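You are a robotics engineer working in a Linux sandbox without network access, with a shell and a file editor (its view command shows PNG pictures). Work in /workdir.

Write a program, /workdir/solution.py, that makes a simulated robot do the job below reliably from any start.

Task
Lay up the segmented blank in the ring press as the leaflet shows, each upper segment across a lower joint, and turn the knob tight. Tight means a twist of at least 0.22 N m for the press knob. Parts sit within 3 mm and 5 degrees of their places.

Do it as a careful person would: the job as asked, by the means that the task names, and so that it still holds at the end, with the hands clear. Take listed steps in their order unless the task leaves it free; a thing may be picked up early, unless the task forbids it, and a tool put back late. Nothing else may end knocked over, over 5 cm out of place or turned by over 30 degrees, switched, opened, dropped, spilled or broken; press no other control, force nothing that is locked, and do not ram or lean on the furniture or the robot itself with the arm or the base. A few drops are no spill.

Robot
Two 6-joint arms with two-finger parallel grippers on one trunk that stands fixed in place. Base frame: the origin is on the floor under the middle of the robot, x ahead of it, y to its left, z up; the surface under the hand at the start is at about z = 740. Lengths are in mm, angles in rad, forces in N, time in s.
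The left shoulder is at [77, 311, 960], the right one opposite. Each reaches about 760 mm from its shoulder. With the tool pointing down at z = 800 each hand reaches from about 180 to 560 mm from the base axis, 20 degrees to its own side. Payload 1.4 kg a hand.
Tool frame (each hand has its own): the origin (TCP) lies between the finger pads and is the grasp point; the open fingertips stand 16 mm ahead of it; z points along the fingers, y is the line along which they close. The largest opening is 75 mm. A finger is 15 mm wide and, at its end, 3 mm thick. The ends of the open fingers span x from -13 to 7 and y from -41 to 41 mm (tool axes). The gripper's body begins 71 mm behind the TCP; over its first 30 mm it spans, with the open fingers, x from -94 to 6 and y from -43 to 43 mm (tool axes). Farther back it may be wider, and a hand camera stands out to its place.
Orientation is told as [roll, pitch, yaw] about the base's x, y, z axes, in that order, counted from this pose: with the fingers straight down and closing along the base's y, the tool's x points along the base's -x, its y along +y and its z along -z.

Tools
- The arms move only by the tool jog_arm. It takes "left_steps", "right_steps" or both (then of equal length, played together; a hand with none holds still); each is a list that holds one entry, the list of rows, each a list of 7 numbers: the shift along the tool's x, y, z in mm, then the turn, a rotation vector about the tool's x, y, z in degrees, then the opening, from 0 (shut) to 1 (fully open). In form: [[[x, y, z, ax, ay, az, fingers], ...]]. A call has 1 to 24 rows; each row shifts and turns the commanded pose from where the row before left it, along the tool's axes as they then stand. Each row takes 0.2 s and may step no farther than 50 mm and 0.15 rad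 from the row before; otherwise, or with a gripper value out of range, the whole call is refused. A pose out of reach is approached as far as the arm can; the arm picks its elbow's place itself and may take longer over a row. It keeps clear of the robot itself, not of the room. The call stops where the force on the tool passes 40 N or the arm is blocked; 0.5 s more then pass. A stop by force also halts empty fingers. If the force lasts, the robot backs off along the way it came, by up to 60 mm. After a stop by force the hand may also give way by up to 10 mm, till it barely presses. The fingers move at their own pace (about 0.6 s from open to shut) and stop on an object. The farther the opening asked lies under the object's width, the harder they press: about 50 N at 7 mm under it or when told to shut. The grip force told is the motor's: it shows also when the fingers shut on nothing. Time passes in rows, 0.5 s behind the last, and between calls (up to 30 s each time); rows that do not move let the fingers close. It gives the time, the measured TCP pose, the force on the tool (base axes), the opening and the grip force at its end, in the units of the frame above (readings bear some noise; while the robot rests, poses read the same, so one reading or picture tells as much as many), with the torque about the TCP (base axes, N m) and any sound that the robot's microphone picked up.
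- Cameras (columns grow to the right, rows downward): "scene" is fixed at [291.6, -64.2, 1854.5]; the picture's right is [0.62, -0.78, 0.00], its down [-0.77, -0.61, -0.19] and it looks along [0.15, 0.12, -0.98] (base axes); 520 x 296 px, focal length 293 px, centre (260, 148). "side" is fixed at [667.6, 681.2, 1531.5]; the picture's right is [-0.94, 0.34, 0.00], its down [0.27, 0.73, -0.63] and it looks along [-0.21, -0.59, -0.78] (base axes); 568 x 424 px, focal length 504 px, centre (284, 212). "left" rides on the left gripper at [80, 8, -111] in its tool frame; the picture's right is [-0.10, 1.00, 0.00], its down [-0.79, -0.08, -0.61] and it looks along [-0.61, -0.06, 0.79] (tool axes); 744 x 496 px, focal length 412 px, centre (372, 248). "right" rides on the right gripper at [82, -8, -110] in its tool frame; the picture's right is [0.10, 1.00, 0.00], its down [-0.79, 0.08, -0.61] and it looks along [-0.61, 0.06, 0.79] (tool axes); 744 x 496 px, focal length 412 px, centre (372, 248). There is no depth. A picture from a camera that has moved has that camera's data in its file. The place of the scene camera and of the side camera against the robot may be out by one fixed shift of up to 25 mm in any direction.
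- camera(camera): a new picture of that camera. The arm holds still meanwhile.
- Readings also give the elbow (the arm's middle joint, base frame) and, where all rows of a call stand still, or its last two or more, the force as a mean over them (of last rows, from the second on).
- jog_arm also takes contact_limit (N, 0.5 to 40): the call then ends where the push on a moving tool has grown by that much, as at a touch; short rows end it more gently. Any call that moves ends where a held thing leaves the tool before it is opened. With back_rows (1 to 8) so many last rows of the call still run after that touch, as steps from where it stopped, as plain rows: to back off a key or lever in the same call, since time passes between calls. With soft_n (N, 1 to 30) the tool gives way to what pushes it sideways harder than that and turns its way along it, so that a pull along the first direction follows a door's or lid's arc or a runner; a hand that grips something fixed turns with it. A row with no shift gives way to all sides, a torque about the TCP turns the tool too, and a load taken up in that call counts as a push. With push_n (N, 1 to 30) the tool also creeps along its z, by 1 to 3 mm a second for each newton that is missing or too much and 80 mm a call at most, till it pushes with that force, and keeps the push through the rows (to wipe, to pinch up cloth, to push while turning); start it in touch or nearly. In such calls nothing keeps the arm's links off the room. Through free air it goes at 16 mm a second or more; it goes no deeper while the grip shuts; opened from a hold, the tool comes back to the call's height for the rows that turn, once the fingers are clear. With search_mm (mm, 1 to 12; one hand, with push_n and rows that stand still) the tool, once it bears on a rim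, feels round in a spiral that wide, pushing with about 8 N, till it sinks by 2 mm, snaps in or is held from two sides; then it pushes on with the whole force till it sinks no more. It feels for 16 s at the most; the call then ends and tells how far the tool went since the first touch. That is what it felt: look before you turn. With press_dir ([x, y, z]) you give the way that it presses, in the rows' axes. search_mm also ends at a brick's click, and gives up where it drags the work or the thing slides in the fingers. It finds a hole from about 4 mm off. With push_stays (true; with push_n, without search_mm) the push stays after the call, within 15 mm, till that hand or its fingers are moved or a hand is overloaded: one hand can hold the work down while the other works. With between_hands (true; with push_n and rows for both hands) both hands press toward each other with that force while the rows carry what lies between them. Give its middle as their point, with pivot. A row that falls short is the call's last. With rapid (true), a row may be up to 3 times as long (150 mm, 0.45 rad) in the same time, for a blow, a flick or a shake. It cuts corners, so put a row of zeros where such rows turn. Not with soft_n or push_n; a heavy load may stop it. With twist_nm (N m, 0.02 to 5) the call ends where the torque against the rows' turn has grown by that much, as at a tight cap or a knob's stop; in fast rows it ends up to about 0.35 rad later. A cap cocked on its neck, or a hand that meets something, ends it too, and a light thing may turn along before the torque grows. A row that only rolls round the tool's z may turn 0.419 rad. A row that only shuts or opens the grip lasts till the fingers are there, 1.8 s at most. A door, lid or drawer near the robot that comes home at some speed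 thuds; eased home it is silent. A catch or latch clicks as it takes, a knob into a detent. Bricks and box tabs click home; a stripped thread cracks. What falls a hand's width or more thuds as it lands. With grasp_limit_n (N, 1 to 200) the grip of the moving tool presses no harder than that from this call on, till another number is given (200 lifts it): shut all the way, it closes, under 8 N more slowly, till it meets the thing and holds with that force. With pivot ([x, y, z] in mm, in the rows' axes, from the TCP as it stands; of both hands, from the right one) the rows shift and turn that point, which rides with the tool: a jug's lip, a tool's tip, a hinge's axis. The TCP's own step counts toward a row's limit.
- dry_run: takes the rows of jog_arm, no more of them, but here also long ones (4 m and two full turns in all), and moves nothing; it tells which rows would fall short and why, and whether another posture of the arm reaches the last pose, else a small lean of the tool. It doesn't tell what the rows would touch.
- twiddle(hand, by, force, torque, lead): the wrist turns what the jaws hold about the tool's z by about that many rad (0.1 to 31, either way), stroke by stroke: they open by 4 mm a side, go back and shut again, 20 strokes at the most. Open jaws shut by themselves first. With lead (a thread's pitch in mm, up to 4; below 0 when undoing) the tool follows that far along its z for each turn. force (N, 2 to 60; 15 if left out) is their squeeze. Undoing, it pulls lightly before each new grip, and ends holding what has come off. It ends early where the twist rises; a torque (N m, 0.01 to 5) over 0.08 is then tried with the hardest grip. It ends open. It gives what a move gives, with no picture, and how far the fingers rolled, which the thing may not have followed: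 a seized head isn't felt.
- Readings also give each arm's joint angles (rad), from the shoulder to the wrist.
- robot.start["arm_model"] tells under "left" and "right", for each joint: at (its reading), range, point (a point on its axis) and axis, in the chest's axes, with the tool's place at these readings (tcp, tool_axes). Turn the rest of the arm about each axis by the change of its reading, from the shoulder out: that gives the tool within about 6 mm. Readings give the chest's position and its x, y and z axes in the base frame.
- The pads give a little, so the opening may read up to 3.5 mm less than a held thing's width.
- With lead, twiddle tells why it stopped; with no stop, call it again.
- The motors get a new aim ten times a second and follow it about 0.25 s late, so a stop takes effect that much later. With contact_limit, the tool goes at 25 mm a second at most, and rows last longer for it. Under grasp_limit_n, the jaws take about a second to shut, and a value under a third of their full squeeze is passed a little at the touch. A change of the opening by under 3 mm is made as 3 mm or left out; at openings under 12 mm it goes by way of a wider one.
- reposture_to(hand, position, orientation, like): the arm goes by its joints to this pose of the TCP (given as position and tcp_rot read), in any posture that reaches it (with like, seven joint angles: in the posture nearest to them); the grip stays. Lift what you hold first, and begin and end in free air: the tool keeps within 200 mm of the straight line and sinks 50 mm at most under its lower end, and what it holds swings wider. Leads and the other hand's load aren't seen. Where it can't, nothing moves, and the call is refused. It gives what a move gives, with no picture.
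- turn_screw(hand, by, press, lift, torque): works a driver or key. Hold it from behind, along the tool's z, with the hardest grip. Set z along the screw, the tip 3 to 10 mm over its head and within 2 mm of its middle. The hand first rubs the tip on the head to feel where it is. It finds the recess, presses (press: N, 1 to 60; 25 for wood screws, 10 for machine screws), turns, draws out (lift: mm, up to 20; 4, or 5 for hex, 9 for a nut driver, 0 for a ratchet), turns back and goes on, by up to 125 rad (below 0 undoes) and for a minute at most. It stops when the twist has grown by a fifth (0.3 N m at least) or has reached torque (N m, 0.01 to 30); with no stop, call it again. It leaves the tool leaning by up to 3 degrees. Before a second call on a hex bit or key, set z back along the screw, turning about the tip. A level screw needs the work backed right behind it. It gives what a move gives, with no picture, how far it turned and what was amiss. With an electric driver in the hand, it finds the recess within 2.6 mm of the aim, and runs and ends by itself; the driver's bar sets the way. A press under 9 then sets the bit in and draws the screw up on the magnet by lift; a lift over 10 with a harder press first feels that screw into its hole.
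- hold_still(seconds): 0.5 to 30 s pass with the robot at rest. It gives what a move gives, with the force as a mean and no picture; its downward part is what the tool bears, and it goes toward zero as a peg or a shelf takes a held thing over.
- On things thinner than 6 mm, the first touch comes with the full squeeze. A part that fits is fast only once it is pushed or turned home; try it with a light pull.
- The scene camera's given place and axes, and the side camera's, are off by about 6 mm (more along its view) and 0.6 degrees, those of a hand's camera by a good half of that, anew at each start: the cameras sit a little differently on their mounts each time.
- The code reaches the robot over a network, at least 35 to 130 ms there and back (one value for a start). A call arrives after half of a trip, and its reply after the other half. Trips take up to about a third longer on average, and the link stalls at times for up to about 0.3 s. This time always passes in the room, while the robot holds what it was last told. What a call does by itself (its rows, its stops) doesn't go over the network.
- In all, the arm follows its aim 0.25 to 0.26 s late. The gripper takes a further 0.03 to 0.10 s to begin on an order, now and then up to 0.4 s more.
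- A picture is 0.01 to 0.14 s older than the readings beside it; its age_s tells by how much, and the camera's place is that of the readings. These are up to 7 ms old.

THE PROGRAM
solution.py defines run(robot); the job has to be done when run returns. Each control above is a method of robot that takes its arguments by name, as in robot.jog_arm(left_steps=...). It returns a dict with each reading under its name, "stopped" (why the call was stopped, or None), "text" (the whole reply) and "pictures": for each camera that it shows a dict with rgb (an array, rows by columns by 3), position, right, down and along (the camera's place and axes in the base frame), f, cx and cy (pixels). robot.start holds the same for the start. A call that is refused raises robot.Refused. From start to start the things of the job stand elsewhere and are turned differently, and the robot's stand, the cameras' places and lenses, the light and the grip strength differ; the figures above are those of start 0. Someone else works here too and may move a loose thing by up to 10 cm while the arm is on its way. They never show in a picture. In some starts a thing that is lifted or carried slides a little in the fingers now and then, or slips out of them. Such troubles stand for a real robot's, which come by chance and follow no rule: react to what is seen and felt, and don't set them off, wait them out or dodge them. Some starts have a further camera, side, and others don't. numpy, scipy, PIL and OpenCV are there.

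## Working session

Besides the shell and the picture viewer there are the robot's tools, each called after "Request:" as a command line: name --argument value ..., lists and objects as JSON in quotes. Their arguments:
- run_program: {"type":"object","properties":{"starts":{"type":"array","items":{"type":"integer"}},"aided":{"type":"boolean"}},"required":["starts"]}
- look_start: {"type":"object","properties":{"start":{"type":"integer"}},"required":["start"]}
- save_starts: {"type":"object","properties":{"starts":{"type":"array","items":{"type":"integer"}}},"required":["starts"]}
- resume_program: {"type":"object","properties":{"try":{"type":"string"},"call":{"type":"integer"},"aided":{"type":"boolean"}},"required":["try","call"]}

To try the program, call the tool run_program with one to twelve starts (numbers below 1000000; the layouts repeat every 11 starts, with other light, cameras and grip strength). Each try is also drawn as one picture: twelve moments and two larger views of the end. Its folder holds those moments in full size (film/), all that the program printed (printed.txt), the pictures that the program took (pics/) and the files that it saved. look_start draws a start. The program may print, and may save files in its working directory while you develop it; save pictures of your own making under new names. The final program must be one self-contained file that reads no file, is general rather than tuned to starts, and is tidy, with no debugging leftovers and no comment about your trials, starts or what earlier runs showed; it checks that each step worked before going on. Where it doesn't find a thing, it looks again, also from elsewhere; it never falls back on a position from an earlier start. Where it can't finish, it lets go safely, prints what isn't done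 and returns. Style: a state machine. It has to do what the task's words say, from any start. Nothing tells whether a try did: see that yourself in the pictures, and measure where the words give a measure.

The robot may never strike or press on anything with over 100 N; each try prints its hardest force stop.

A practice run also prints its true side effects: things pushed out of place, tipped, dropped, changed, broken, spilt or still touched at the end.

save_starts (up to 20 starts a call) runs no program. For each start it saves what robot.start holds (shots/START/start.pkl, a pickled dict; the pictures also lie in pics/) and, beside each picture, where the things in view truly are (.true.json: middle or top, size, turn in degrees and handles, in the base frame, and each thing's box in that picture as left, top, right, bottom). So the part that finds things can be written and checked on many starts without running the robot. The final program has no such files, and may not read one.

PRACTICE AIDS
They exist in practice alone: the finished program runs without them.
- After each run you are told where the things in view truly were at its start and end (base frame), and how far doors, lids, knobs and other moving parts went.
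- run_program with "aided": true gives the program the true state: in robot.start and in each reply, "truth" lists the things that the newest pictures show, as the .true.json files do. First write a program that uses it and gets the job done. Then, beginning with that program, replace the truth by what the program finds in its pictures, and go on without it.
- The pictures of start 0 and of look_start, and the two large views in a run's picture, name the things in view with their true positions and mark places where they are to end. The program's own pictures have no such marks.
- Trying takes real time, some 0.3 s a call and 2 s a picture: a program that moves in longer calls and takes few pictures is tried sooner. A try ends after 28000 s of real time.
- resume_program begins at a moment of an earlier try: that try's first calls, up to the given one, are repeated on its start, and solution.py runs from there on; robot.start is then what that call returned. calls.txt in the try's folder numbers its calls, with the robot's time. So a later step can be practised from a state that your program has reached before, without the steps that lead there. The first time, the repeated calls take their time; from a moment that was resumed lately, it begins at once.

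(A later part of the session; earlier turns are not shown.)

```bash
cd /workdir; sed -n 330,520p src/skills.py; cat src/job.py; cat tmp/harness.py tmp/e12.py build.sh
```

```text
            thing.seat, thing.failures = None, thing.failures + 1
        self.withdraw(arm)

    def inspect(self, layer):
        """Looks at a layer with both cameras and frees the seats whose segments do not sit; tells whether all do."""
        scene = self.scene
        things = [t for t in scene.laid if t.seat.layer == layer]
        sightings = {thing: [] for thing in things}
        for arm in sorted(self.arms, key=lambda arm: arm not in self.busy):
            view = self.look_at(arm, scene.press.p + 35 * UP, 260, steepest=20)
            if view is not None and self.sees_press(view, 12):
                for thing in things:
                    fit = self.fit_laid(view, thing)
                    sightings[thing].append((fit.quality * fit.seen, difference(scene.press.T @ thing.seat.T, fit.T)))
        for thing, seen in sightings.items():
            if not seen:
                raise Trouble("the press is not to be seen")
            weight, offset = max(seen, key=lambda entry: entry[0])
            LOG("insp", SEATS.index(thing.seat), *[x for s in seen for x in s])
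            thing.T = nudged(scene.press.T @ thing.seat.T, offset)
            if not any(self.sits(offset) for w, offset in seen if w > max(0.6 * weight, 0.1)):
                LOG("UNSEATED", SEATS.index(thing.seat), weight, offset)
                thing.seat, thing.failures = None, thing.failures + 1
        return all(thing.seat for thing in things)

    def sight_from_aside(self, arm):
        """Places the press against the held thing as the other arm's camera sees the two."""
        scene, thing = self.scene, arm.held
        view = scene.look(scene.other(arm))
        thing.T = expected = arm.T @ arm.in_hand
        guesses = [shift(unit(thing.p - view.eye) * depth) @ expected for depth in (0, -6, 6, -12, 12)]
        fit = search(view, thing.shape, guesses, int(16 * view.scale_at(thing.p)), (12, 12, 8, 4, 4, 0.1), keep=5)
        LOG("held", view, thing, fit)
        if fit.quality < 0.5:
            raise Trouble(f"the {thing.kind.name} is not to be seen over the rod")
        thing.T = fit.T
        scene.move_press(fit.T @ inv(expected) @ scene.press.T)
        self.refit(view, scene.press, 16)
        scene.move_press(expected @ inv(fit.T) @ scene.press.T)
        thing.T = expected

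    def watch(self, arm):
        """Has the other arm look at the rod from its side."""
        watcher = self.scene.other(arm)
        for view in ((290, 0, 45), (320, 0, 40), (290, 20 * watcher.side, 45), (370, 0, 45)):
            if self.look_at(watcher, self.scene.press.p + 60 * UP, *view, alone=False) is not None:
                return
        raise Trouble(f"the {watcher.name} camera gets no view of the rod")

    def lay_plate(self, arm, seat, turn):
        """Threads the held plate on the rod and lowers it on the ring."""
        scene, thing = self.scene, arm.held

        def at(up):
            return turned(seat.near(up=up), turn)

        def height():
            return difference(scene.press.T @ seat.T, thing.T)[2]

        self.travel(arm, self.tool_for(arm, at(seat.travel + 22)))
        self.sight_held(arm, scene.look(arm), 3)
        self.watch(arm)
        self.sight_from_aside(arm)
        for _ in range(7):
            arm.line(self.tool_for(arm, at(seat.travel + 5)), 6)
            self.hold_at(arm, at(seat.travel + 3), (0.6, 0.6, 1.6, 1.2, 1.2, 20), self.sight_from_aside)
            arm.line(self.tool_for(arm, at(seat.travel - 12)), 4)
            self.sight_from_aside(arm)
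            LOG("PLATE", difference(scene.press.T @ at(seat.travel), thing.T))
            if height() < seat.travel - 3.5:
                break
        else:
            raise Trouble("the plate does not go on the rod")
        for over in (2, 4, 8, 12):
            arm.line(self.tool_for(arm, at(-over)), 5)
            self.sight_from_aside(arm)
            LOG("PLATE", difference(scene.press.T @ at(0), thing.T))
            if height() < 2.5:
                break
        self.let_go(arm)
        thing.seat, thing.T = seat, scene.press.T @ at(0)
        self.withdraw(arm)

    def sight_over_plate(self, arm, reach=6):
        """Finds the plate, and with it the rod, and the knob if it is held, with the hand's own camera."""
        scene = self.scene
        view, plate = scene.look(arm), scene.the(TOP_PLATE)
        if arm.held is not None:
            self.sight_held(arm, view, 3)
        guesses = [shift(unit(plate.p - view.eye) * depth) @ plate.T for depth in (0, -reach / 2, reach / 2, -reach, reach)]
        others = scene.bodies(plate, *(t for t in scene.laid if t.shape is SEGMENT))
        fit = search(view, PLATE, guesses, int(reach * view.scale_at(plate.p)), (reach, reach, 4, 2, 2, 0.1), others, keep=5)
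        LOG("plate", view, plate, fit)
        if fit.quality < 0.45:
            raise Trouble("the plate is not where it was")
        scene.move_press(fit.T @ inv(plate.T) @ scene.press.T)
        return view

    def turn_knob(self, arm, degrees, down, step=36.0):
        """Turns the gripped knob clockwise about the rod, bearing down by some mm; tells whether the twist rose."""
        axis = pose(self.scene.press.T[:3, :3], self.scene.the(STAR_KNOB).p)
        turns = np.linspace(0, degrees, int(degrees / 8) + 2)[1:]
        poses = axis @ pose(about(2, -turns * DEG), np.outer(down + turns * PITCH / 360, -UP)) @ inv(axis) @ arm.T
        before = arm.T
        try:
            arm.trace(poses, step, twist_nm=0.3)
        except Stopped as stop:
            LOG("TWIST", stop, arm.twist(before, arm.T), arm.moment * 100)
            return True
        LOG("turned", degrees, arm.twist(before, arm.T), arm.twist(arm.T, poses[-1]), arm.moment * 100)
        return False

    def start_knob(self, arm, seat, start, length):
        """Sets the held knob on the rod's end and gives it a first turn."""
        scene, knob = self.scene, arm.held

        def at(up, turn=start):
            return turned(seat.near(up=seat.travel + up), turn)

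        def log(tag):
            self.sight_over_plate(arm)
            LOG(tag, difference(scene.press.T @ at(0), knob.T))

        self.travel(arm, self.tool_for(arm, at(20)))
        self.sight_over_plate(arm, 12)
        arm.line(self.tool_for(arm, at(5)), 6)
        self.hold_at(arm, at(3), (0.5, 0.5, 1.4, 1.3, 1.3, 8), self.sight_over_plate, 6)
        LOG("OVER", difference(scene.press.T @ at(0), knob.T))
        arm.line(self.tool_for(arm, at(-6)), 3)
        log("ON")
        self.turn_knob(arm, length, 5.0, 25)
        log("TURNED")
        T = arm.T
        arm.line(lifted(T, 7), 3)
        log("PULLED")
        arm.line(T, 3)
        log("BACK")
        arm.held, knob.seat = None, seat
        arm.grip(KNOB_OPENING)

    def sight_knob(self, arm, guesses=(0, -15, 15, 30)):
        """Finds the knob on the rod; returns how far it is above the hub."""
        scene, knob = self.scene, self.scene.the(STAR_KNOB)
        view = self.sight_over_plate(arm, 8)
        fit = search(view, KNOB, list(turned(knob.T, guesses)), 8, (1.5, 1.5, 3, 2, 2, 15), scene.bodies(knob), keep=4)
        LOG("knob", view, knob, fit)
        if fit.quality < 0.4:
            raise Trouble("the knob is not on the rod")
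        knob.T = fit.T
        return difference(scene.press.T @ knob.seat.T, knob.T)

    def tighten(self, arm, G, start, length):
        scene, knob = self.scene, self.scene.the(STAR_KNOB)
        LOG("STROKES", arm.name, round(tilt_of(G) / DEG), start, length)
        other = scene.other(arm)
        if other in self.busy:
            self.withdraw(other)

        def tool(turn, up=0.0):
            height = (inv(scene.press.T) @ knob.T)[2, 3]
            return scene.press.T @ pose(about(2, turn * DEG), (height + up) * UP) @ G

        if arm in self.busy:
            self.withdraw(arm)
        self.travel(arm, tool(start, 25), KNOB_OPENING)
        self.sight_knob(arm)
        arm.line(tool(start))
        stops = 0
        for n in range(34):
            offset = self.sight_knob(arm)
            turn = start - (start + 10 - offset[5] / DEG) % 60 + 10
            if abs(turn - start) > 12:
                arm.line(tool(turn))
            arm.settle(tool(turn), WORLD, (1.5, 1.5, 1.5, 3, 3, 4), 2)
            arm.grip(0.0)
            width, before = arm.width, arm.T
            tight = self.turn_knob(arm, turn - start + length, 0.0)
            knob.T = turned(knob.T, arm.twist(before, arm.T)[5] / DEG)
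            LOG("STROKE", n, offset, round(turn - start), width, round(arm.twist(before, arm.T)[5] / DEG), scene.press.p[:2], arm.moment * 100)
            arm.grip(KNOB_OPENING)
            stops += tight
            if stops >= 2:
                break
            now = start - length + (arm.twist(tool(start - length), arm.T)[5] / DEG)
            arm.trace([tool(t) for t in np.linspace(now, start, 12)[1:]], 48)
        LOG("END", self.sight_knob(arm))
        self.withdraw(arm)
        self.park(arm)


# --------------------------------------------------------------------------- the job

class Job:
    """The state machine: each state does its part and returns the next state, or None at the end."""
    MOST_STATES, MOST_FAILURES, MOST_SEARCHES = 400, 12, 24

    def __init__(self, worker):
        self.worker, self.scene = worker, worker.scene
        self.planner = Planner(self.scene)
        self.transfer, self.press_goal = None, None
        self.checked = set()
        self.calibrations = self.searches = 0
        self.spot = np.array([570, 0, MAT_Z])

    def run(self, state):
        for _ in range(self.MOST_STATES):
            try:
                LOG("state", state.__name__)
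                state = state()
            except Trouble as trouble:
                LOG("TROUBLE", trouble)
                state = self.recover
            if state is None or STOP(self):
                break

    def calibrate(self):
        self.calibrations += 1
        if self.worker.calibrate() or self.calibrations > 3:
            return self.survey if self.scene.press is not None else None
        return self.calibrate

    def survey(self):
        self.worker.survey()
        LOG("FOUND", len(self.scene.things), [k.name for k in self.scene.missing()])
        return self.choose

    def search(self):
        """Looks where the table has been seen least."""
        self.searches += 1
        self.worker.look_over(self.scene.least_seen(self.spot), vary=1.0)
        LOG("SEARCH", [k.name for k in self.scene.missing()])
        return self.choose

    def choose(self):
        """Decides what has to be done next."""
        save(self.worker)
        scene, planner = self.scene, self.planner
        seats = next(filter(None, map(scene.open_seats, LEAFLET)), None)
        if seats is None:
            return self.tighten
        if any(t.failures > self.MOST_FAILURES for t in [scene.press, *scene.things]):
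            return None
        kind, layer = seats[0].kind, seats[0].layer
        things = [t for t in scene.loose if t.kind is kind]
        if not scene.missing():
            self.searches = 0
        elif self.searches < (self.MOST_SEARCHES // 3 if things else self.MOST_SEARCHES):
            return self.search
        if not things:
            return None
        strays = [t for t in scene.loose if norm((t.p - scene.press.p)[:2]) < 90]
        if strays:
            return self.bring(strays[:1], seats)
        if layer in (1, 2) and layer - 1 not in self.checked:
            return self.inspect
        if self.press_goal is None and planner.press_ease(scene.press.T[None])[0] < 12 - 2 * scene.press.failures:
            self.press_goal = planner.working_pose()
        if self.press_goal is not None:
            blockers = planner.blockers(self.press_goal)
            return self.shift_aside(blockers[0]) if blockers else self.draw_press
        for thing in scene.loose:
            if thing.failures < self.MOST_FAILURES / 2 and planner.handiness(thing, thing.T) < 0.3:
                return self.shift_aside(thing)
        return self.bring(things, seats)

    def bring(self, things, seats):
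        if things[0].kind is seats[0].kind:
            self.transfer = self.planner.direct(things, seats)
            if self.transfer is not None:
                return self.pick
        return self.shift_aside(min(things, key=lambda t: norm(t.p - self.scene.press.p) + 100 * t.failures))

    def staging(self, thing, begun=None):
        scene = self.scene
        seats = next(step for step in map(scene.open_seats, LEAFLET) if step and step[0].kind is thing.kind)
        return self.planner.staging(thing, seats, scene.press.T if self.press_goal is None else self.press_goal, begun)

    def shift_aside(self, thing):
        """Has the thing put on a free spot, or raked if it cannot be grasped."""
        thing.failures += 0.5
        self.transfer = self.staging(thing) if thing.T[2, 2] > 0.8 else None
        if self.transfer is not None:
            return self.pick
        self.transfer = Transfer(thing, None, None)
        return self.rake

    def pick(self):
        transfer = self.transfer
        self.spot = transfer.thing.p
        LOG("pick", transfer.thing.kind.name[:3], transfer.thing.p[:2].round(), transfer.arm.name, transfer.grasp, transfer.seat and SEATS.index(transfer.seat))
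        self.worker.pick(transfer.arm, transfer.thing, transfer.grasp)
        if transfer.seat is None:
            return self.put_down
        return {TOP_PLATE: self.lay_plate, STAR_KNOB: self.start_knob}.get(transfer.thing.kind, self.lay_segment)

    def put_down(self):
        transfer = self.transfer
        self.worker.put_down(transfer.arm, transfer.grasp, transfer.T)
        LOG("STAGED", transfer.thing.kind.name[:3], transfer.thing.p.round())
        return self.choose

    def lay_segment(self):
        self.checked.discard(self.transfer.seat.layer)
        self.worker.lay_segment(self.transfer.arm, self.transfer.seat)
        return self.choose

    def inspect(self):
        layer = max(t.seat.layer for t in self.scene.laid)
        if self.worker.inspect(layer):
            self.checked.add(layer)
        return self.choose

    def lay_plate(self):
        arm, seat = self.transfer.arm, self.transfer.seat
        self.worker.lay_plate(arm, seat, self.planner.best_turn(arm, seat))
        return self.choose

    def start_knob(self):
        arm, seat = self.transfer.arm, self.transfer.seat
        start, length, _ = self.planner.swing(arm, inv(arm.in_hand), seat.travel + 22)
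        if not length:
            raise Trouble("the knob is held in a way that does not reach the rod")
        self.worker.start_knob(arm, seat, start, length)
        return self.tighten

    def tighten(self):
        self.worker.tighten(*self.planner.knob_stroke())
        return None

    def rake(self):
        thing = self.transfer.thing
        self.spot = before = thing.p
        plan = self.planner.rake(thing)
        if plan is None:
            raise Trouble(f"the {thing.kind.name} is out of reach")
        LOG("RAKE", thing.kind.name[:3], thing.p.round(), round(tilt_of(thing.T) / DEG), plan[0].name, plan[2][:2].round(), round(tilt_of(plan[1]) / DEG))
        self.worker.rake(thing, *plan)
        self.worker.look_over(thing.p, 30, vary=0.5)
        for t in self.scene.loose:
            if t.kind is thing.kind and norm(t.p - thing.p) < 80: LOG("  NOW", t.p - before, round(tilt_of(t.T) / DEG))
        return self.choose

    def draw_press(self):
        self.transfer, self.press_goal = self.planner.rod_grasp(self.press_goal), None
        self.spot = self.scene.press.p
        self.scene.press.failures += 1
        if self.transfer is None:
            raise Trouble("the press is out of reach")
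        self.worker.draw_press(self.transfer.arm, self.transfer.grasp, self.transfer.T)
        return self.choose

    def recover(self):
        """After any trouble: frees the hands and looks again at the press and at the place of the trouble."""
        scene, worker, transfer = self.scene, self.worker, self.transfer
        if transfer is not None:
            transfer.thing.failures += 1
        for arm in scene.arms:
            if arm.held is not None and arm.width < 12:
                LOG("LOST", arm.held.kind.name)
                scene.things.remove(arm.held)
                self.spot, arm.held = arm.T[:3, 3] * (1, 1, 0) + MAT_Z * UP, None
                scene.unseen[:] = 1.0
            if arm.held is None and arm.opening == 0 and arm.width > 3:
                arm.grip(arm.width + SPARE)
            if arm in worker.busy and arm.T[2, 3] < MAT_Z + ROD_TOP + 20:
                worker.withdraw(arm)
        if transfer is not None and transfer.arm is not None and transfer.arm.held is not None:
            self.transfer = self.staging(transfer.thing, transfer)
            return self.put_down if self.transfer is not None else None
        if norm((self.spot - scene.press.p)[:2]) > 60:
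            worker.look_over(self.spot, 35, vary=1.0)
        scene.take_stock(worker.find_press())
        return self.choose


# ---- dev harness
import pickle, os, time
np.set_printoptions(precision=1, suppress=True, linewidth=200)
class Rec:
    def __init__(s, robot): s.r = robot; s.start = robot.start; s.Refused = robot.Refused; s.n = 0; s.t = robot.start['time']; s.truth = None; s.reply = robot.start
    def __getattr__(s, name):
        def call(**kw):
            s.n += 1; r = getattr(s.r, name)(**kw); s.t = r.get('time', s.t); s.truth = r.get('truth', s.truth)
            if name != 'camera': s.reply = r
            return r
        return call
SEATS = [None] + sum(LEAFLET, [])
REC = None; VERB = 1; OUT = None; NPIC = [0]
def LOG(tag, *a):
    if len(a) == 3 and isinstance(a[0], View):
        view, thing, fit = a
        if getattr(view, 'im', None) is None: view.im = np.ascontiguousarray(cv2.resize(view.smooth[:, :, ::-1].astype(np.uint8), None, fx=1.5, fy=1.5)); view.k = REC.n
        o = Outline(view, thing.shape, fit.T, [] if tag == 'held' else REC.W.scene.bodies(thing), 5.0)
        for p in (o.seen_at(fit.T)[0] if len(o) else []): cv2.circle(view.im, tuple(int(((x + .5) * 1.5 - .5) * 16) for x in p), 12, (0, 255, 0) if tag != 'press' else (255, 0, 255), -1, cv2.LINE_AA, 4)
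        cv2.imwrite(f'v{view.k:04d}.jpg', view.im[::-1, ::-1])
        d = difference(thing.T, fit.T); d[3:] /= DEG
        txt = f'{tag} q{fit.quality:.2f} s{fit.seen:.2f} d{d}'
    else:
        txt = tag + ' ' + ' '.join(str(np.r_[x[:3], x[3:] / DEG]) if isinstance(x, np.ndarray) and x.shape == (6,) else '%.2f' % x if isinstance(x, float) else str(x) for x in a)
    line = f'[{REC.n} {REC.t:.0f}s] {txt}'
    open('log.txt', 'a').write(line + '\n')
    if tag in PRINTED: print(line)
def save(W, name=None):
    S = W.scene
    arms = [{k: v for k, v in a.__dict__.items() if k not in ('robot', 'kin', 'told', 'held')} | dict(held=S.things.index(a.held) if a.held else None) for a in S.arms]
    extra = {k: v for k, v in S.__dict__.items() if isinstance(v, (np.ndarray, float, int))}
    pickle.dump(dict(arms=arms, press=S.press.T, extra=extra, things=[(t.kind.name, t.T, t.trust, SEATS.index(t.seat)) for t in S.things], busy=[S.arms.index(a) for a in W.busy], n=REC.n, start=REC.first), open(f'state{REC.n}.pkl', 'wb'))
    LOG('saved', REC.n, name)
def begin(robot, resume=None):
    global REC
    REC = Rec(robot); REC.first = {k: v for k, v in robot.start.items()}
    if resume:
        D = pickle.load(open(resume, 'rb')); REC.start = REC.first = D['start']; REC.n = D['n']
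    REC.W = W = Worker(REC); S = W.scene
    if resume:
        kinds = {k.name: k for k in PARTS}; S.press = Thing(RING_PRESS, D['press']); S.__dict__.update(D['extra'])
        for k, T, trust, st in D['things']: S.things.append(Thing(kinds[k], T, trust)); S.things[-1].seat = SEATS[st]
        for a, d in zip(S.arms, D['arms']):
            a.__dict__.update(d); a.set_errors(a.errors); a.held = None if d['held'] is None else S.things[d['held']]
        W.busy = [S.arms[i] for i in D['busy']]
    return W
LIMIT = [1300, 8]
def STOP(J):
    if REC.t > LIMIT[0] or open('log.txt').read().count('TROUBLE') > LIMIT[1]: print('dev limit'); return True
    return False
PRINTED = ('TROUBLE', 'REFUSED', 'LOST')
def run(robot):
    W = begin(robot); S = W.scene
    for a in S.arms: a.mount = find_mount(a, robot.start['pictures'][a.name]).T
    J = Job(W); J.run_bare = False
    if BARE(robot):
        for s in sum(LEAFLET[:5], []): pass
        survey = J.survey
        def bare():
            survey(); P = J.planner
            J.press_goal = P.working_pose()
            while P.blockers(J.press_goal):
                st = J.shift_aside(P.blockers(J.press_goal)[0])
                while st != J.choose: st = st()
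            J.draw_press()
            for step in LEAFLET[:5]: step.clear()
            seat = LEAFLET[5][0]; seat.T = shift(RIM * UP); seat.travel = ROD_TOP - RIM
            J.checked |= {0, 1}; P.handiness = lambda *a: 1.0
            return J.choose
        J.survey = bare
    J.run(J.calibrate)
def BARE(robot):
    import os
    return os.getcwd().endswith(('start7', 'start1'))
#!/bin/sh
cd /workdir; cat src/kin.py src/vis.py src/shapes.py src/arm.py src/colour.py src/grasp.py src/scene.py src/plan.py src/choose.py src/skills.py src/job.py "$@" > solution.py
```

```bash
cd /workdir; cat tmp/lg.sh tmp/sv.py; tmp/lg.sh 016_start5 'LAID|rel|push|TROUBLE|pick |STAGED|RAKE|NOW|DRAWN|CAL|FOUND|insp|UNSEAT' 150 | head -90
```

```text
#!/bin/sh
# lg.sh run [regex] : upper-case lines of a log
grep -E "^\[[0-9]+ [0-9]+s\] +(${2:-[A-Z]})" /workdir/runs/$1/log.txt | cut -c1-${3:-130}
import sys,cv2;sys.path.insert(0,'/workdir/tmp')
from plot import grid
# sv.py run:call ... [crop=x0,y0,x1,y1] [sc=..]
crop=(258,150,858,600);sc=1;cols=2;ims=[]
for a in sys.argv[1:]:
    if a.startswith('crop='): crop=tuple(map(int,a[5:].split(',')))
    elif a.startswith('sc='): sc=float(a[3:])
    elif a.startswith('cols='): cols=int(a[5:])
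    else:
        r,ks=a.split(':')
        for k in ks.split(','):
            im=cv2.imread(f'/workdir/runs/{r}/v{int(k):04d}.jpg')[crop[1]:crop[3],crop[0]:crop[2]]
            im=(255*(im/255.)**.75).astype('uint8');im=cv2.resize(im,None,fx=sc,fy=sc,interpolation=cv2.INTER_AREA);cv2.putText(im,f'{r[-6:]}:{k}',(4,16),0,.5,(0,255,255));ims.append(im)
grid(ims,cols)
[31 63s] CAL 13 4.08 [567.3 -50.2 749. ] [0. 0.]
[48 101s] FOUND 18 []
[56 120s] DRAWN [-8.5 -1.3 -1.3  0.1  0.4  7.3]
[58 124s] DRAWN [-0.1 -2.  -0.8 -0.1  0.1  0.6]
[61 128s] RAKE pad [689.  24. 760.] 1 right [-31.  76.] 58
[68 152s]   NOW [-8.5 29.9 -0.3] 1
[68 152s] RAKE pad [680.  54. 759.] 1 right [-22.  53.] 58
[76 182s]   NOW [-8.1 16.8  0.1] 0
[76 182s] RAKE pad [ 704. -117.  759.] 1 right [-30. -30.] 58
[84 208s]   NOW [-10.1 -24.3   0.6] 0
[84 208s] RAKE pad [672.  71. 759.] 0 left [-53. -22.] 52
[92 233s]   NOW [-37.6 -19.8   0.3] 1
[92 233s] pick wal [ 279. -117.] right 19 1
[112 266s] rel [ 0.2  0.7  9.3  0.2 -0.6 -0. ]
[114 268s] LAID wal 1 [ 1.1  0.5 -0.   0.3  0.1 -0.1] True
[115 270s] pick wal [505.  92.] left 6 3
[135 301s] rel [-0.7  0.1  9.2 -0.4  0.5  0.4]
[137 303s] LAID wal 3 [ 0.8 -0.6 -0.6 -0.3 -0.1 -0.4] True
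[138 305s] pick wal [ 442. -432.] right 6 4
[158 332s] rel [-0.4  0.3  9.5 -1.  -0.1 -0.1]
[160 334s] LAID wal 4 [-0.9 -0.5  0.9 -0.5 -1.2 -0.7] True
[161 336s] pick wal [354. -98.] left 7 2
[183 367s] rel [-0.4  2.8  7.4  0.   0.6  0.1]
[185 368s] push [-0.   1.3  2.8 14.1 -0.3  1.4]
[188 373s] LAID wal 2 [-0.2 -1.2  2.3 11.3 -0.2  0. ] False
[189 376s] RAKE wal [544. -13. 774.] 11 left [29. 71.] 45
[216 437s] pick wal [297.  -7.] right 3 None
[229 461s] STAGED wal [342. -11. 750.]
[229 461s] pick wal [342. -11.] left 7 2
[232 470s] TROUBLE the walnut segment is not where it was
[239 485s] pick wal [351.  53.] left 7 2
[268 530s] rel [13.8  5.9 35.8  0.2 -3.6 -0.2]
[270 532s] LAID wal 2 [-2.4  0.1 -1.4 -6.4  1.7 -1.4] False
[271 534s] RAKE wal [543. -13. 770.] 7 left [20. 48.] 35
[273 537s] TROUBLE the walnut segment is not where it was
[276 541s] RAKE wal [543. -13. 770.] 7 left [29. 71.] 35
[278 547s] TROUBLE the walnut segment is not where it was
[281 552s] RAKE wal [543. -13. 770.] 7 left [29. 71.] 35
[283 558s] TROUBLE the walnut segment is not where it was
[286 563s] RAKE wal [543. -13. 770.] 7 left [22. 53.] 35
[288 568s] TROUBLE the walnut segment is not where it was
[291 573s] RAKE wal [543. -13. 770.] 7 left [29. 71.] 35
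[293 579s] TROUBLE the walnut segment is not where it was
[296 584s] RAKE wal [543. -13. 770.] 7 left [20. 48.] 45
[298 592s] TROUBLE the walnut segment is not where it was
[301 597s] RAKE wal [543. -13. 770.] 7 left [45. 45.] 35
[303 605s] TROUBLE the walnut segment is not where it was
[306 610s] RAKE wal [543. -13. 770.] 7 left [58. 58.] 45
[308 618s] TROUBLE the walnut segment is not where it was
```

```bash
cd /workdir; awk -F'[][ ]' '$2>=161 && $2<=273' runs/016_start5/log.txt | cut -c1-120; ls runs/016_start5 | head -20
```

```text
[161 336s] state choose
[161 336s] saved 161 None
[161 336s] state pick
[161 336s] pick wal [354. -98.] left 7 2
[164 346s] refit q0.80 s1.00 d[ 3.5  0.3 -0.  -2.8 -0.8 -0.6]
[165 349s] at grasp [ 2.3 -1.3 -0.3  0.1  0.7  0. ]
[166 350s] width 27.10
[168 352s] held q0.80 s0.78 d[-0.6  0.3  0.2  0.6  0.1  0.8]
[168 352s] state lay_segment
[170 356s] held q0.75 s0.78 d[-0.7 -0.2  0.3 -0.3  0.  -0.5]
[170 356s] press q0.81 s0.40 d[-0.8 -2.6 -0.8 -0.2  0.  -0.1]
[174 361s] held q0.77 s0.56 d[ 0.1  0.  -0.1 -0.1 -0.1 -0. ]
[174 361s] press q0.83 s0.43 d[ 1.4  1.5 -0.2  0.1  0.2  0.4]
[174 361s] hold [ 1.1  0.4  3.5  0.2 -0.1 -0.3] 2.18
[178 364s] held q0.77 s0.52 d[ 0.1 -0.  -0.1 -0.1  0.  -0.1]
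[178 364s] press q0.81 s0.40 d[-0.7 -0.8  0.2 -0.1  0.  -0.1]
[178 364s] hold [-1.4  0.5 -0.7  0.   0.9  0. ] 1.74
[181 366s] held q0.78 s0.51 d[-0.1 -0.   0.   0.   0.  -0. ]
[181 366s] press q0.81 s0.40 d[-0.8 -1.   0.1  0.  -0.  -0.1]
[181 366s] hold [-1.2  0.6 -1.1  0.1  0.8  0.1] 1.46
[183 367s] held q0.77 s0.51 d[ 0.   0.  -0.   0.  -0.   0.1]
[183 367s] press q0.82 s0.44 d[-0.2 -0.1  0.1  0.  -0.   0. ]
[183 367s] hold [-0.4  0.3 -0.9  0.   0.6  0.1] 0.54
[183 367s] rel [-0.4  2.8  7.4  0.   0.6  0.1]
[185 368s] press q0.82 s0.40 d[ 0.1  0.1 -0.   0.   0.  -0. ]
[185 368s] laid q0.68 s0.70 d[ 0.4 -1.6 -4.6 14.1 -0.9  1.4]
[185 368s] push [-0.   1.3  2.8 14.1 -0.3  1.4]
[188 373s] press q0.84 s0.40 d[ 1.3  2.   0.1 -0.   0.   0.2]
[188 373s] laid q0.68 s0.57 d[-0.2 -2.5  0.1 -2.8 -0.1 -1.3]
[188 373s] LAID wal 2 [-0.2 -1.2  2.3 11.3 -0.2  0. ] False
[189 376s] state choose
[189 376s] saved 189 None
[189 376s] state rake
[189 376s] RAKE wal [544. -13. 774.] 11 left [29. 71.] 45
[191 380s] refit q0.63 s0.70 d[-0.5  0.1  0.3  0.3  0.  -0. ]
[195 391s] state choose
[195 391s] saved 195 None
[195 391s] state search
[197 396s] SEARCH ['walnut segment']
[197 396s] state choose
[197 396s] saved 197 None
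[197 396s] state search
[201 404s] SEARCH ['walnut segment']
[201 404s] state choose
[201 404s] saved 201 None
[201 404s] state search
[203 408s] SEARCH ['walnut segment']
[203 408s] state choose
[203 408s] saved 203 None
[203 408s] state search
[205 412s] SEARCH ['walnut segment']
[205 412s] state choose
[205 412s] saved 205 None
[205 412s] state search
[207 417s] SEARCH ['walnut segment']
[207 417s] state choose
[207 417s] saved 207 None
[207 417s] state search
[210 422s] SEARCH ['walnut segment']
[210 422s] state choose
[210 422s] saved 210 None
[210 422s] state search
[213 429s] SEARCH ['walnut segment']
[213 429s] state choose
[213 429s] saved 213 None
[213 429s] state search
[216 437s] SEARCH ['walnut segment']
[216 437s] state choose
[216 437s] saved 216 None
[216 437s] state pick
[216 437s] pick wal [297.  -7.] right 3 None
[219 446s] refit q0.73 s1.00 d[-0.  -0.2  0.1  0.9 -0.6 -0.1]
[220 449s] at grasp [ 2.2 -1.8 -0.6  0.4  0.2  0. ]
[221 450s] width 27.10
[223 452s] held q0.80 s0.66 d[-0.7  0.2  0.1  0.7  0.3 -0.2]
[223 452s] state put_down
[225 455s] held q0.82 s0.67 d[-0.2  0.1  0.4  0.2  0.1  0.2]
[229 461s] refit q0.72 s1.00 d[ 0.2 -0.9 -0.8 -0.2 -0.2 -0.6]
[229 461s] STAGED wal [342. -11. 750.]
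[229 461s] state choose
[229 461s] saved 229 None
[229 461s] state pick
[229 461s] pick wal [342. -11.] left 7 2
[232 470s] refit q0.08 s0.96 d[24.1  6.3  5.7 -4.7 -2.7 -3.9]
[232 470s] TROUBLE the walnut segment is not where it was
[232 470s] state recover
[239 485s] press q0.85 s0.69 d[ 0.5  0.3 -0.2  0.1 -0.2  0.1]
[239 485s] state choose
[239 485s] saved 239 None
[239 485s] state pick
[239 485s] pick wal [351.  53.] left 7 2
[242 495s] refit q0.80 s1.00 d[ 2.1 -2.3 -0.5 -1.4  0.2 -0.4]
[244 499s] at grasp [-0.2 -0.8 -1.3 -0.1  0.3  0.2]
[245 500s] width 27.10
[247 502s] held q0.81 s0.74 d[-0.5  0.3  0.  -0.1  0.1  1.6]
[247 502s] state lay_segment
[249 506s] held q0.75 s0.76 d[-1.3  0.2  0.5  0.3  0.2  0. ]
[249 506s] press q0.75 s0.41 d[-0.2  0.1 -0.2 -0.2  0.  -0.1]
[252 510s] held q0.75 s0.76 d[ 0.1  0.  -0.1 -0.1 -0.1 -0. ]
[252 510s] press q0.71 s0.34 d[-0.6 -0.1 -1.  -0.1  0.2 -0.1]
[252 510s] hold [ 5.7  3.9 26.7  0.8 -1.9  0.3] 16.57
[256 515s] held q0.75 s0.75 d[-0.1 -0.   0.1  0.1 -0.1 -0. ]
[256 515s] press q0.70 s0.32 d[-1.4 -1.4 -0.1  0.1  0.  -0.2]
[256 515s] hold [ 8.4  4.  27.   0.5 -2.6  0.2] 16.76
[260 520s] held q0.77 s0.76 d[ 0.   0.  -0.1 -0.1  0.3  0. ]
[260 520s] press q0.70 s0.31 d[-0.2 -0.7 -0.1 -0.  -0.  -0.1]
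[260 520s] hold [10.9  3.7 27.1  0.2 -2.9  0.1] 16.82
[264 525s] held q0.75 s0.75 d[-0.1 -0.  -0.   0.   0.2 -0. ]
[264 525s] press q0.71 s0.32 d[ 0.4  0.1  0.1  0.  -0.  -0.2]
[264 525s] hold [12.2  3.6 27.2  0.1 -3.2  0.2] 16.88
[268 530s] held q0.74 s0.76 d[ 0.1 -0.  -0.   0.1  0.  -0.1]
[268 530s] press q0.71 s0.31 d[ 0.6  0.4  0.1 -0.  -0.   0.1]
[268 530s] hold [13.8  3.4 27.5  0.2 -3.6 -0.2] 18.35
[268 530s] rel [13.8  5.9 35.8  0.2 -3.6 -0.2]
[270 532s] press q0.71 s0.32 d[ 0.2 -0.8  1.2 -0.1 -0.1 -0.1]
[270 532s] laid q0.44 s0.47 d[-18.5  -6.  -36.1  -6.6   5.4  -1. ]
[270 532s] LAID wal 2 [-2.4  0.1 -1.4 -6.4  1.7 -1.4] False
[271 534s] state choose
[271 534s] saved 271 None
[271 534s] state rake
[271 534s] RAKE wal [543. -13. 770.] 7 left [20. 48.] 35
[273 537s] refit q0.43 s0.68 d[-3.   3.1  3.1  5.9  1.2  7.3]
[273 537s] TROUBLE the walnut segment is not where it was
[273 537s] state recover
calls.txt
film
film.png
log.txt
pics
printed.txt
solution.py
state115.pkl
state138.pkl
state161.pkl
state189.pkl
state195.pkl
state197.pkl
state201.pkl
state203.pkl
state205.pkl
state207.pkl
state210.pkl
state213.pkl
state216.pkl
```

```bash
cd /workdir; python3 tmp/sv.py 016_start5:183,185,188,191 crop=258,100,858,600 sc=0.9 cols=2
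```

```text
(no output)
```

View /workdir/tmp/m.png

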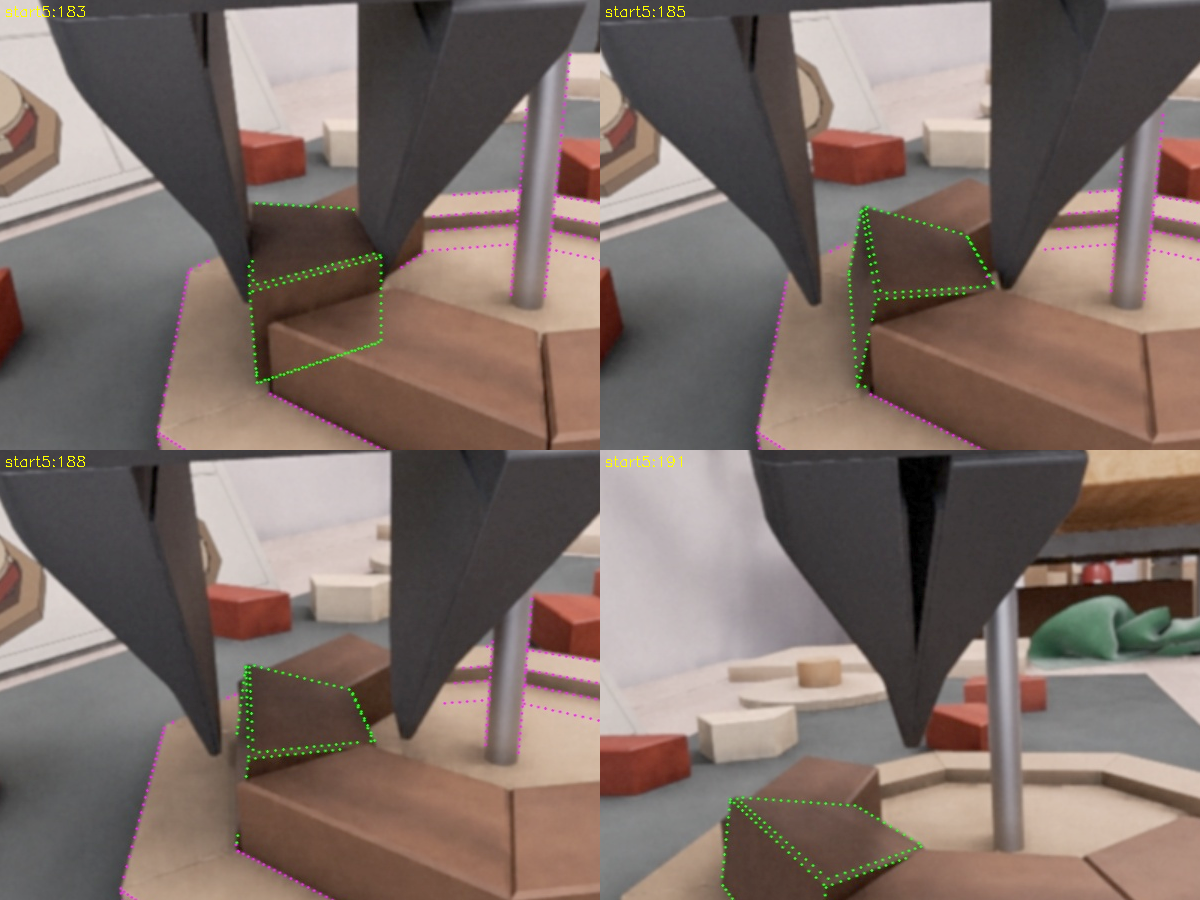

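```bash
cd /workdir; for r in 016_start6 016_start0; do echo == $r; tmp/lg.sh $r 'LAID|rel|push|TROUBLE|pick |STAGED|RAKE|NOW|DRAWN|CAL|FOUND|insp|UNSEAT' 110 | awk '!/TROUBLE/ || c++<3' | head -52; done
```

```text
== 016_start6
[33 67s] CAL 13 3.97 [575.4  51.3 749. ] [0. 0.]
[50 106s] FOUND 17 ['walnut segment']
[56 123s] pick wal [435. -51.] right 4 None
[69 152s] STAGED wal [366. -49. 750.]
[69 152s] pick wal [434. 130.] left 4 None
[83 175s] STAGED wal [362. 152. 750.]
[93 193s] DRAWN [-10.6   1.1  -0.9   0.2   0.2  -8.8]
[95 197s] DRAWN [-0.4  2.1 -0.2  0.2 -0.1  0.3]
[98 201s] RAKE pad [710.  50. 760.] 1 left [-29.  71.] 58
[107 222s]   NOW [10.3 38.2 -0.2] 1
[107 222s] RAKE pla [ 736. -279.  748.] 7 right [-62. -62.] 63
[129 286s] RAKE pad [720.  88. 760.] 1 left [-71. -29.] 58
[139 316s]   NOW [-57.  -30.5  -0.2] 0
[139 316s] RAKE pla [ 724. -295.  750.] 8 right [-81. -34.] 58
[153 359s] pick wal [361.  37.] left 9 1
[185 400s] rel [ 0.   0.8  5.8  0.6 -0.9 -0.6]
[187 401s] LAID wal 1 [ 0.4 -0.6 -0.4  0.1 -0.2 -0.1] True
[188 403s] pick wal [460. 205.] left 6 2
[205 424s] rel [-0.2  0.5  7.8 -1.2 -0.5  0.1]
[207 425s] LAID wal 2 [-0.7  0.1 -0.2 -0.1  0.  -0.2] True
[208 428s] pick wal [374. 341.] left 11 4
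[233 456s] rel [ 1.4  0.4  5.7 -0.7 -0.9 -0.4]
[235 458s] LAID wal 4 [ 1.4 -0.6  0.3 -0.5  0.2 -0.3] True
[236 460s] pick wal [362. 152.] left 6 3
[259 488s] rel [ 0.   2.9  7.7 -1.5 -1.   0. ]
[261 490s] push [-0.5  1.4  2.9 14.5  0.1 -0.6]
[264 495s] LAID wal 3 [ 0.8 -0.6  0.2 -0.7 -1.2 -0.2] True
[265 498s] pick wal [401. 453.] left 16 5
[284 526s] rel [ 0.8 -0.2  8.  -2.2 -0.3  0.4]
[286 528s] LAID wal 5 [-0.3 -0.2 -0.2  0.3  1.5  0.8] True
[287 531s] pick wal [ 434. -214.] right 16 7
[312 562s] rel [ 1.4 -0.1  6.1 -0.2 -0.9  0.7]
[314 564s] LAID wal 7 [ 0.6  0.2 -0.3 -0.   0.1 -0.3] True
[315 566s] pick wal [ 497. -373.] right 3 6
[342 604s] rel [-0.8  2.3  8.1 -0.5  1.6  0.3]
[344 605s] push [ 0.3  2.2  3.6 14.5 -1.   5.1]
[349 618s] LAID wal 6 [ 0.2  1.9  3.1 14.  -1.   4.8] False
[350 621s] RAKE wal [468.  14. 775.] 14 left [-20. -48.] 20
[365 666s] RAKE wal [454. -23. 768.] 87 right [16. 29.] 20
[368 676s] TROUBLE the walnut segment is not where it was
[392 737s] pick wal [363. -49.] left 16 6
[424 784s] rel [-7.8  1.7 25.1 -0.5  2.7 -0.2]
[426 785s] LAID wal 6 [ 8.  -0.9  7.1  1.8  2.2 -1.4] False
[427 788s] pick wal [461.  17.] left 16 6
[429 789s] TROUBLE the walnut segment is not where it was
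[433 796s] pick wal [461.  17.] left 16 6
[435 801s] TROUBLE the walnut segment is not where it was
[439 807s] pick wal [461.  17.] left 17 6
[445 819s] pick wal [461.  17.] left 17 6
[451 831s] pick wal [461.  17.] left 16 6
[457 843s] pick wal [461.  17.] left 16 6
[463 855s] pick wal [461.  17.] left 17 6
== 016_start0
[31 68s] CAL 13 2.85 [567.6  -3.9 749. ] [0. 0.]
[48 107s] FOUND 17 ['maple segment']
[57 131s] pick wal [415. -33.] right 15 None
[71 158s] STAGED wal [320. -20. 750.]
[79 176s] DRAWN [-8.   0.8  0.5 -0.  -0.1  8. ]
[81 180s] DRAWN [-0.7 -1.4  0.8 -0.  -0.   0.9]
[84 185s] RAKE pad [701. -83. 760.] 0 right [-45. -45.] 58
[92 207s]   NOW [-22.3 -34.8  -1.3] 0
[92 207s] RAKE wal [378.  95. 753.] 90 left [ 31. -12.] 0
[100 231s]   NOW [ 18.  -11.5   4.4] 31
[100 231s] RAKE map [711.  35. 760.] 0 left [-76. -31.] 58
[109 258s]   NOW [-39.5 -20.8   0.1] 0
[109 258s] RAKE map [671.  14. 760.] 0 right [-58.  58.] 58
[118 290s]   NOW [-5.7 37.7  0. ] 0
[118 290s] pick map [666.  52.] left 29 None
[131 313s] STAGED map [500. 180. 758.]
[131 313s] pick wal [ 355. -281.] left 9 1
[157 346s] rel [ 0.8  1.1  8.1  1.7 -1.2  0.1]
[159 347s] LAID wal 1 [ 1.2 -0.3 -0.3 -0.1 -0.3 -0.7] True
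[160 350s] pick wal [385. 318.] left 6 2
[180 377s] rel [-0.1  0.5  7.6 -1.  -0.3  0. ]
[182 379s] LAID wal 2 [-0.9 -0.2  1.3 -0.5 -1.  -1. ] True
[183 381s] pick wal [ 401. -151.] left 6 3
[206 412s] rel [-0.3 -0.   7.8 -1.8  0.3  0. ]
[208 414s] LAID wal 3 [-0.9 -0.5 -0.1 -0.   0.1  0. ] True
[209 417s] pick wal [426. 245.] left 11 4
[234 447s] rel [ 0.7 -1.2  9.  -1.3 -1.1 -0.3]
[236 449s] LAID wal 4 [-1.  -0.8  0.5 -1.5  0.5 -0.3] True
[237 451s] pick wal [ 522. -158.] right 16 6
[259 490s] rel [ 0.1  0.   7.7 -0.1  1.  -0.5]
[261 492s] LAID wal 6 [-1.  -0.5 -0.1 -0.1 -0.1  0.1] True
[262 494s] pick wal [320. -20.] right 17 7
[280 519s] rel [ 0.5 -0.1  6.8 -1.9 -0.2  0.5]
[282 521s] LAID wal 7 [ 4.2 -0.1  1.4  0.1 -0.8  0.6] False
[283 523s] pick wal [478. -56.] left 16 5
[301 553s] rel [-0.3  1.3  9.3 -1.4  0.   0.2]
[303 554s] LAID wal 5 [ 0.1  0.1  0.2  0.1 -0.   0.7] True
[304 557s] pick wal [ 292. -354.] right 54 7
[333 598s] rel [ 0.9  1.5  8.  -1.7  0.2 -0.1]
[335 599s] LAID wal 7 [ 1.6 -3.   2.8 -2.   0.5  0.6] False
[336 602s] pick wal [481. -51.] left 16 7
[364 639s] rel [0.6 0.8 7.8 0.  0.2 0.2]
[366 640s] LAID wal 7 [ 0.2 -0.5 -0.  -0.  -0.1 -0.1] True
[367 643s] pick wal [396.  84.] right 45 None
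[370 654s] TROUBLE the walnut segment is not where it was
[377 672s] pick wal [398.  83.] left 14 None
[394 708s] STAGED wal [359. 116. 750.]
[394 708s] pick wal [359. 116.] right 16 8
[417 744s] rel [-0.5  3.6  7.5 -0.1  0.1 -0.1]
[419 746s] push [ 0.6  1.3  3.  14.3 -0.2  0.4]
[422 750s] LAID wal 8 [ 0.3  0.2  2.8 13.6  0.1  0.2] False
[423 753s] RAKE wal [520. -41. 774.] 14 right [ 62. -62.] 20
```

```bash
cd /workdir; cat tmp/e10.py | head -80; tmp/lg.sh 014_start5 '[A-Z]' 140 | head -60
```

```text
def near(place, x, out, up, tip=0, end=0): return place @ pose(about(0, tip * DEG) @ about(1, end * DEG), (x, out, up))
def tru(W, place):
    S = W.scene; T = REC.truth or []; T = T['things'] if isinstance(T, dict) else T
    pr = [t for t in T if 'press' in t['name']]
    if pr: W.tp = pose(about(2, (pr[0]['yaw'] + 90) * DEG), (*pr[0]['centre'][:2], 749))
    c = [(apply(inv(W.tp @ place), t['centre']), t['tilt']) for t in T if 'segment' in t['name']] if hasattr(W, 'tp') else []
    return min(c, key=lambda c: norm(c[0])) if c else None
def check(W, arm, thing, place, tag):
    S = W.scene; view = S.look(arm); W.sight_press(view); P = S.press.T @ place; others = S.bodies(thing)
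    flat = search(view, SEGMENT, [P], 5, (1.5, 1, .3, .3, .3, 1.5), others, P[:3, :3])
    fits = [refine(view, SEGMENT, near(P, *a), (3, 3, 3, 6, 6, 3), others) for a in ((0, 0, 0), (0, 2, 3, 14), (0, 4, 3, 14), (0, -2, 3, -14), (3, 0, 2.5, 0, -6), (-3, 0, 2.5, 0, 6), (0, 2, 5.6))]
    fit = max(fits, key=lambda f: f.quality); LOG('laid', view, thing, fit); thing.T = fit.T
    LOG(tag, 'flat %.2f x%.1f' % (flat.quality, difference(P, flat.T)[0]), 'free %.2f' % fit.quality, difference(P, fit.T), tru(W, place))
    return difference(P, fit.T)[2] < 1.2
def lay(W, arm, place, x, out, push):
    S = W.scene; thing = arm.held
    tool = lambda T: S.press.T @ T @ inv(arm.in_hand)
    if norm(arm.T[:3, 3] - tool(near(place, x, 4, 36))[:3, 3]) > 12: W.travel(arm, tool(near(place, x, 4, 36)))
    v = S.look(arm); W.sight_held(arm, v, 3); W.sight_press(v)
    arm.line(tool(near(place, x, 4, 9)), 8)
    W.hold_at(arm, near(place, x, out, 7.3), (0.6, 1.2 if push else .6, 1.3, 2.5, 1.5, 1.3))
    LOG('REL', difference(S.press.T @ place, thing.T))
    grasp = inv(arm.in_hand); W.let_go(arm); thing.seat = place
    ok = check(W, arm, thing, place, ' DROP')
    if not ok:
        gap = (arm.width - WIDE) / 2; P0 = S.press.T
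        d = difference(S.press.T @ place, thing.T); way = -1 if d[3] > -5 * DEG else 1
        arm.line(S.press.T @ near(place, 0, way * (gap + 3), 4) @ grasp, 5)
        arm.line(S.press.T @ near(place, 0, 0, 7) @ grasp, 5)
        ok = check(W, arm, thing, place, ' PUSH'); LOG('pressmoved', difference(P0, S.press.T))
    arm.line(lifted(arm.T, 28), 14)
    return ok
def run(robot):
    W = begin(robot); S = W.scene; G = SEGMENT_GRASPS; rng = np.random.default_rng(int(robot.start['left_position'][1]))
    for a in S.arms: a.mount = find_mount(a, robot.start['pictures'][a.name]).T
    W.calibrate(); W.survey(); save(W, 'surveyed')
    for s, reps in ((135, 8), (225, 1), (180, 8)):
        things = [t for t in S.loose if t.kind is WALNUT and tilt_of(t.T) < 40 * DEG]
        r, thing, i, arm, g = W.best_transfer(things, [seat(s, 0)], G); LOG('TRANSFER', r, s, arm.name, g)
        for k in range(reps + 3):
            W.pick(arm, thing, G.T[g], G.width[g])
            push = k % 2 == 1 and k < reps - 1
            x, out = (rng.choice([-3, -2, 2, 3]) * (1 if s == 135 else .7), 3.5) if push else (0, 0.3)
            if lay(W, arm, seat(s, 0), x, out, push) and k >= reps - 1: break
        save(W)
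[47 91s] TRANSFER 0.89 135 right 7
[67 122s] REL [-0.1  0.3  6.8 -0.9 -0.1 -0. ]
[69 123s]  DROP flat 0.75 x-0.2 free 0.74 [ 0.4  0.4 -0.6 -0.2  0.  -0.2] (array([-0. ,  0.3,  0.6]), 0)
[83 140s] REL [ 1.8  3.   7.7 -0.3  0.  -0.1]
[85 141s]  DROP flat 0.31 x2.8 free 0.70 [ 1.7  0.6  2.6 14.   0.2 -0.2] (array([1.4, 0.3, 3.6]), 14)
[88 145s]  PUSH flat 0.27 x1.6 free 0.45 [ 1.  -0.1  2.7 11.5  0.3 -3.6] (array([ 2.1, -0.4,  3.6]), 13)
[109 168s] REL [-1.1  0.7  6.9  0.   0.2 -0.6]
[111 169s]  DROP flat 0.72 x0.2 free 0.73 [ 0.4 -0.5 -0.4 -0.2  0.1 -0.4] (array([-0. ,  0.3,  0.6]), 0)
[124 184s] REL [ 2.9  4.3  8.6 -0.3  0.  -0.2]
[126 186s]  DROP flat 0.29 x3.0 free 0.47 [-2.4  0.1  4.4 14.1 -0.2 -0.8] (array([2.1, 1. , 3.6]), 14)
[129 190s]  PUSH flat 0.25 x2.4 free 0.38 [ 5.1  0.1  1.  12.7 -2.1 -3.5] (array([ 2.1, -0.4,  3.6]), 14)
[146 211s] REL [ 0.4 -0.   8.2 -0.5  0.2 -0.5]
[148 213s]  DROP flat 0.72 x-0.1 free 0.70 [ 0.6 -0.1 -0.7 -0.3 -0.1 -0.4] (array([-0. ,  0.3,  0.6]), 0)
[161 227s] REL [ 1.5  4.6  7.1  0.1 -0.4  0.1]
[163 228s]  DROP flat 0.22 x2.2 free 0.69 [ 1.2  1.7  2.9 14.2  0.8 -3.9] (array([1.4, 1.7, 3.6]), 14)
[166 233s]  PUSH flat 0.56 x-0.7 free 0.73 [ 1.3 -0.7  1.4  2.1 -5.7 -0.6] (array([ 0.7, -0.4,  2.6]), 6)
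[181 250s] REL [-0.4  0.2  7.9 -0.6 -0.  -0.1]
[183 251s]  DROP flat 0.73 x-0.0 free 0.71 [ 0.6 -0.3 -0.6 -0.3  0.  -0.1] (array([-0. ,  0.3,  0.6]), 0)
[196 265s] REL [-0.8  0.6  8.  -0.9  0.4 -0.1]
[198 266s]  DROP flat 0.74 x0.4 free 0.74 [ 0.6  0.2 -0.4 -0.2  0.1 -0.2] (array([1.4, 0.3, 0.6]), 0)
[199 268s] TRANSFER 0.89 225 right 17
[220 296s] REL [ 0.6  0.8  6.6 -0.7 -0.2  0. ]
[222 298s]  DROP flat 0.78 x0.1 free 0.72 [ 0.6 -0.4 -0.1 -0.4 -0.1  1.2] (array([ 0. , -1.1,  0.6]), 0)
[223 300s] TRANSFER 0.81 180 left 19
[246 334s] REL [ 0.8  0.8  6.8 -1.  -0.5 -0. ]
[248 336s]  DROP flat 0.64 x0.1 free 0.73 [-0.3 -0.7  0.3  0.1  0.8  0.1] (array([-1. , -1. ,  0.6]), 0)
[267 354s] REL [ 2.4  4.9  5.8  0.1 -0.2  0.1]
[269 355s]  DROP flat 0.46 x1.3 free 0.76 [ 0.6  2.3  2.8 15.5 -0.1  0.3] (array([1. , 3. , 3.6]), 16)
[272 361s]  PUSH flat 0.28 x-0.1 free 0.73 [ 0.2  0.   2.4 13.7 -0.1  0.7] (array([-0. ,  1. ,  3.6]), 14)
```

```bash
cd /workdir; for r in 014_start5 014_start9; do tmp/lg.sh $r '[A-Z]' 130 | awk '/TRANSFER.* 180/{f=1} f' | grep -v PUSH | cut -c1-125; done
```

```text
[223 300s] TRANSFER 0.81 180 left 19
[246 334s] REL [ 0.8  0.8  6.8 -1.  -0.5 -0. ]
[248 336s]  DROP flat 0.64 x0.1 free 0.73 [-0.3 -0.7  0.3  0.1  0.8  0.1] (array([-1. , -1. ,  0.6]), 0)
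[267 354s] REL [ 2.4  4.9  5.8  0.1 -0.2  0.1]
[269 355s]  DROP flat 0.46 x1.3 free 0.76 [ 0.6  2.3  2.8 15.5 -0.1  0.3] (array([1. , 3. , 3.6]), 16)
[233 323s] TRANSFER 0.89 180 left 17
[247 348s] REL [-0.   0.6  8.6 -0.  -0.2 -0.5]
[249 350s]  DROP flat 0.54 x-0.0 free 0.53 [-0.2  0.2 -0.2  0.1 -0.  -0.2] (array([-1. ,  1. ,  0.6]), 0)
[262 365s] REL [-2.   4.   7.5 -0.6 -0.2 -0.3]
[264 367s]  DROP flat 0.30 x-0.6 free 0.76 [-0.7  2.2  3.1 15.2 -0.2  0.6] (array([-2. ,  2. ,  3.6]), 15)
[279 388s] REL [-0.1  0.5  7.8 -0.7 -0.1 -0.2]
[281 389s]  DROP flat 0.51 x0.1 free 0.53 [-0.2 -0.6 -0.1 -0.2  0.2  0.3] (array([-1. ,  0. ,  0.6]), 0)
[299 410s] REL [ 1.8  3.9  7.3 -0.   0.3  0. ]
[301 411s]  DROP flat 0.42 x-0.2 free 0.76 [ 0.8  1.4  2.8 14.6 -0.1  0.1] (array([-0. ,  1. ,  3.6]), 15)
[327 443s] REL [-0.3  1.6  7.2  1.2  0.  -0.3]
[329 444s]  DROP flat 0.43 x-0.9 free 0.70 [-0.7  0.7  2.7 14.1  0.  -0.3] (array([-1. ,  1. ,  3.6]), 14)
[345 465s] REL [-2.6  3.3  7.5 -0.3  0.7 -0.1]
[347 467s]  DROP flat 0.34 x-2.2 free 0.75 [-0.7  2.4  3.1 15.3 -0.2  0.6] (array([-2. ,  3. ,  3.6]), 15)
[370 494s] REL [-1.2  0.   9.  -0.6  0.6 -0.1]
[372 496s]  DROP flat 0.59 x-0.2 free 0.60 [-0.3  0.4 -0.4 -0.4 -0.5 -0. ] (array([-1. ,  1. ,  0.6]), 0)
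[394 518s] REL [-0.4  1.4  6.7  0.2  0.1 -0.6]
[396 520s]  DROP flat 0.42 x-0.8 free 0.71 [ 0.1  0.4  2.9 14.1 -0.1 -0.1] (array([-1. ,  0. ,  3.6]), 14)
```

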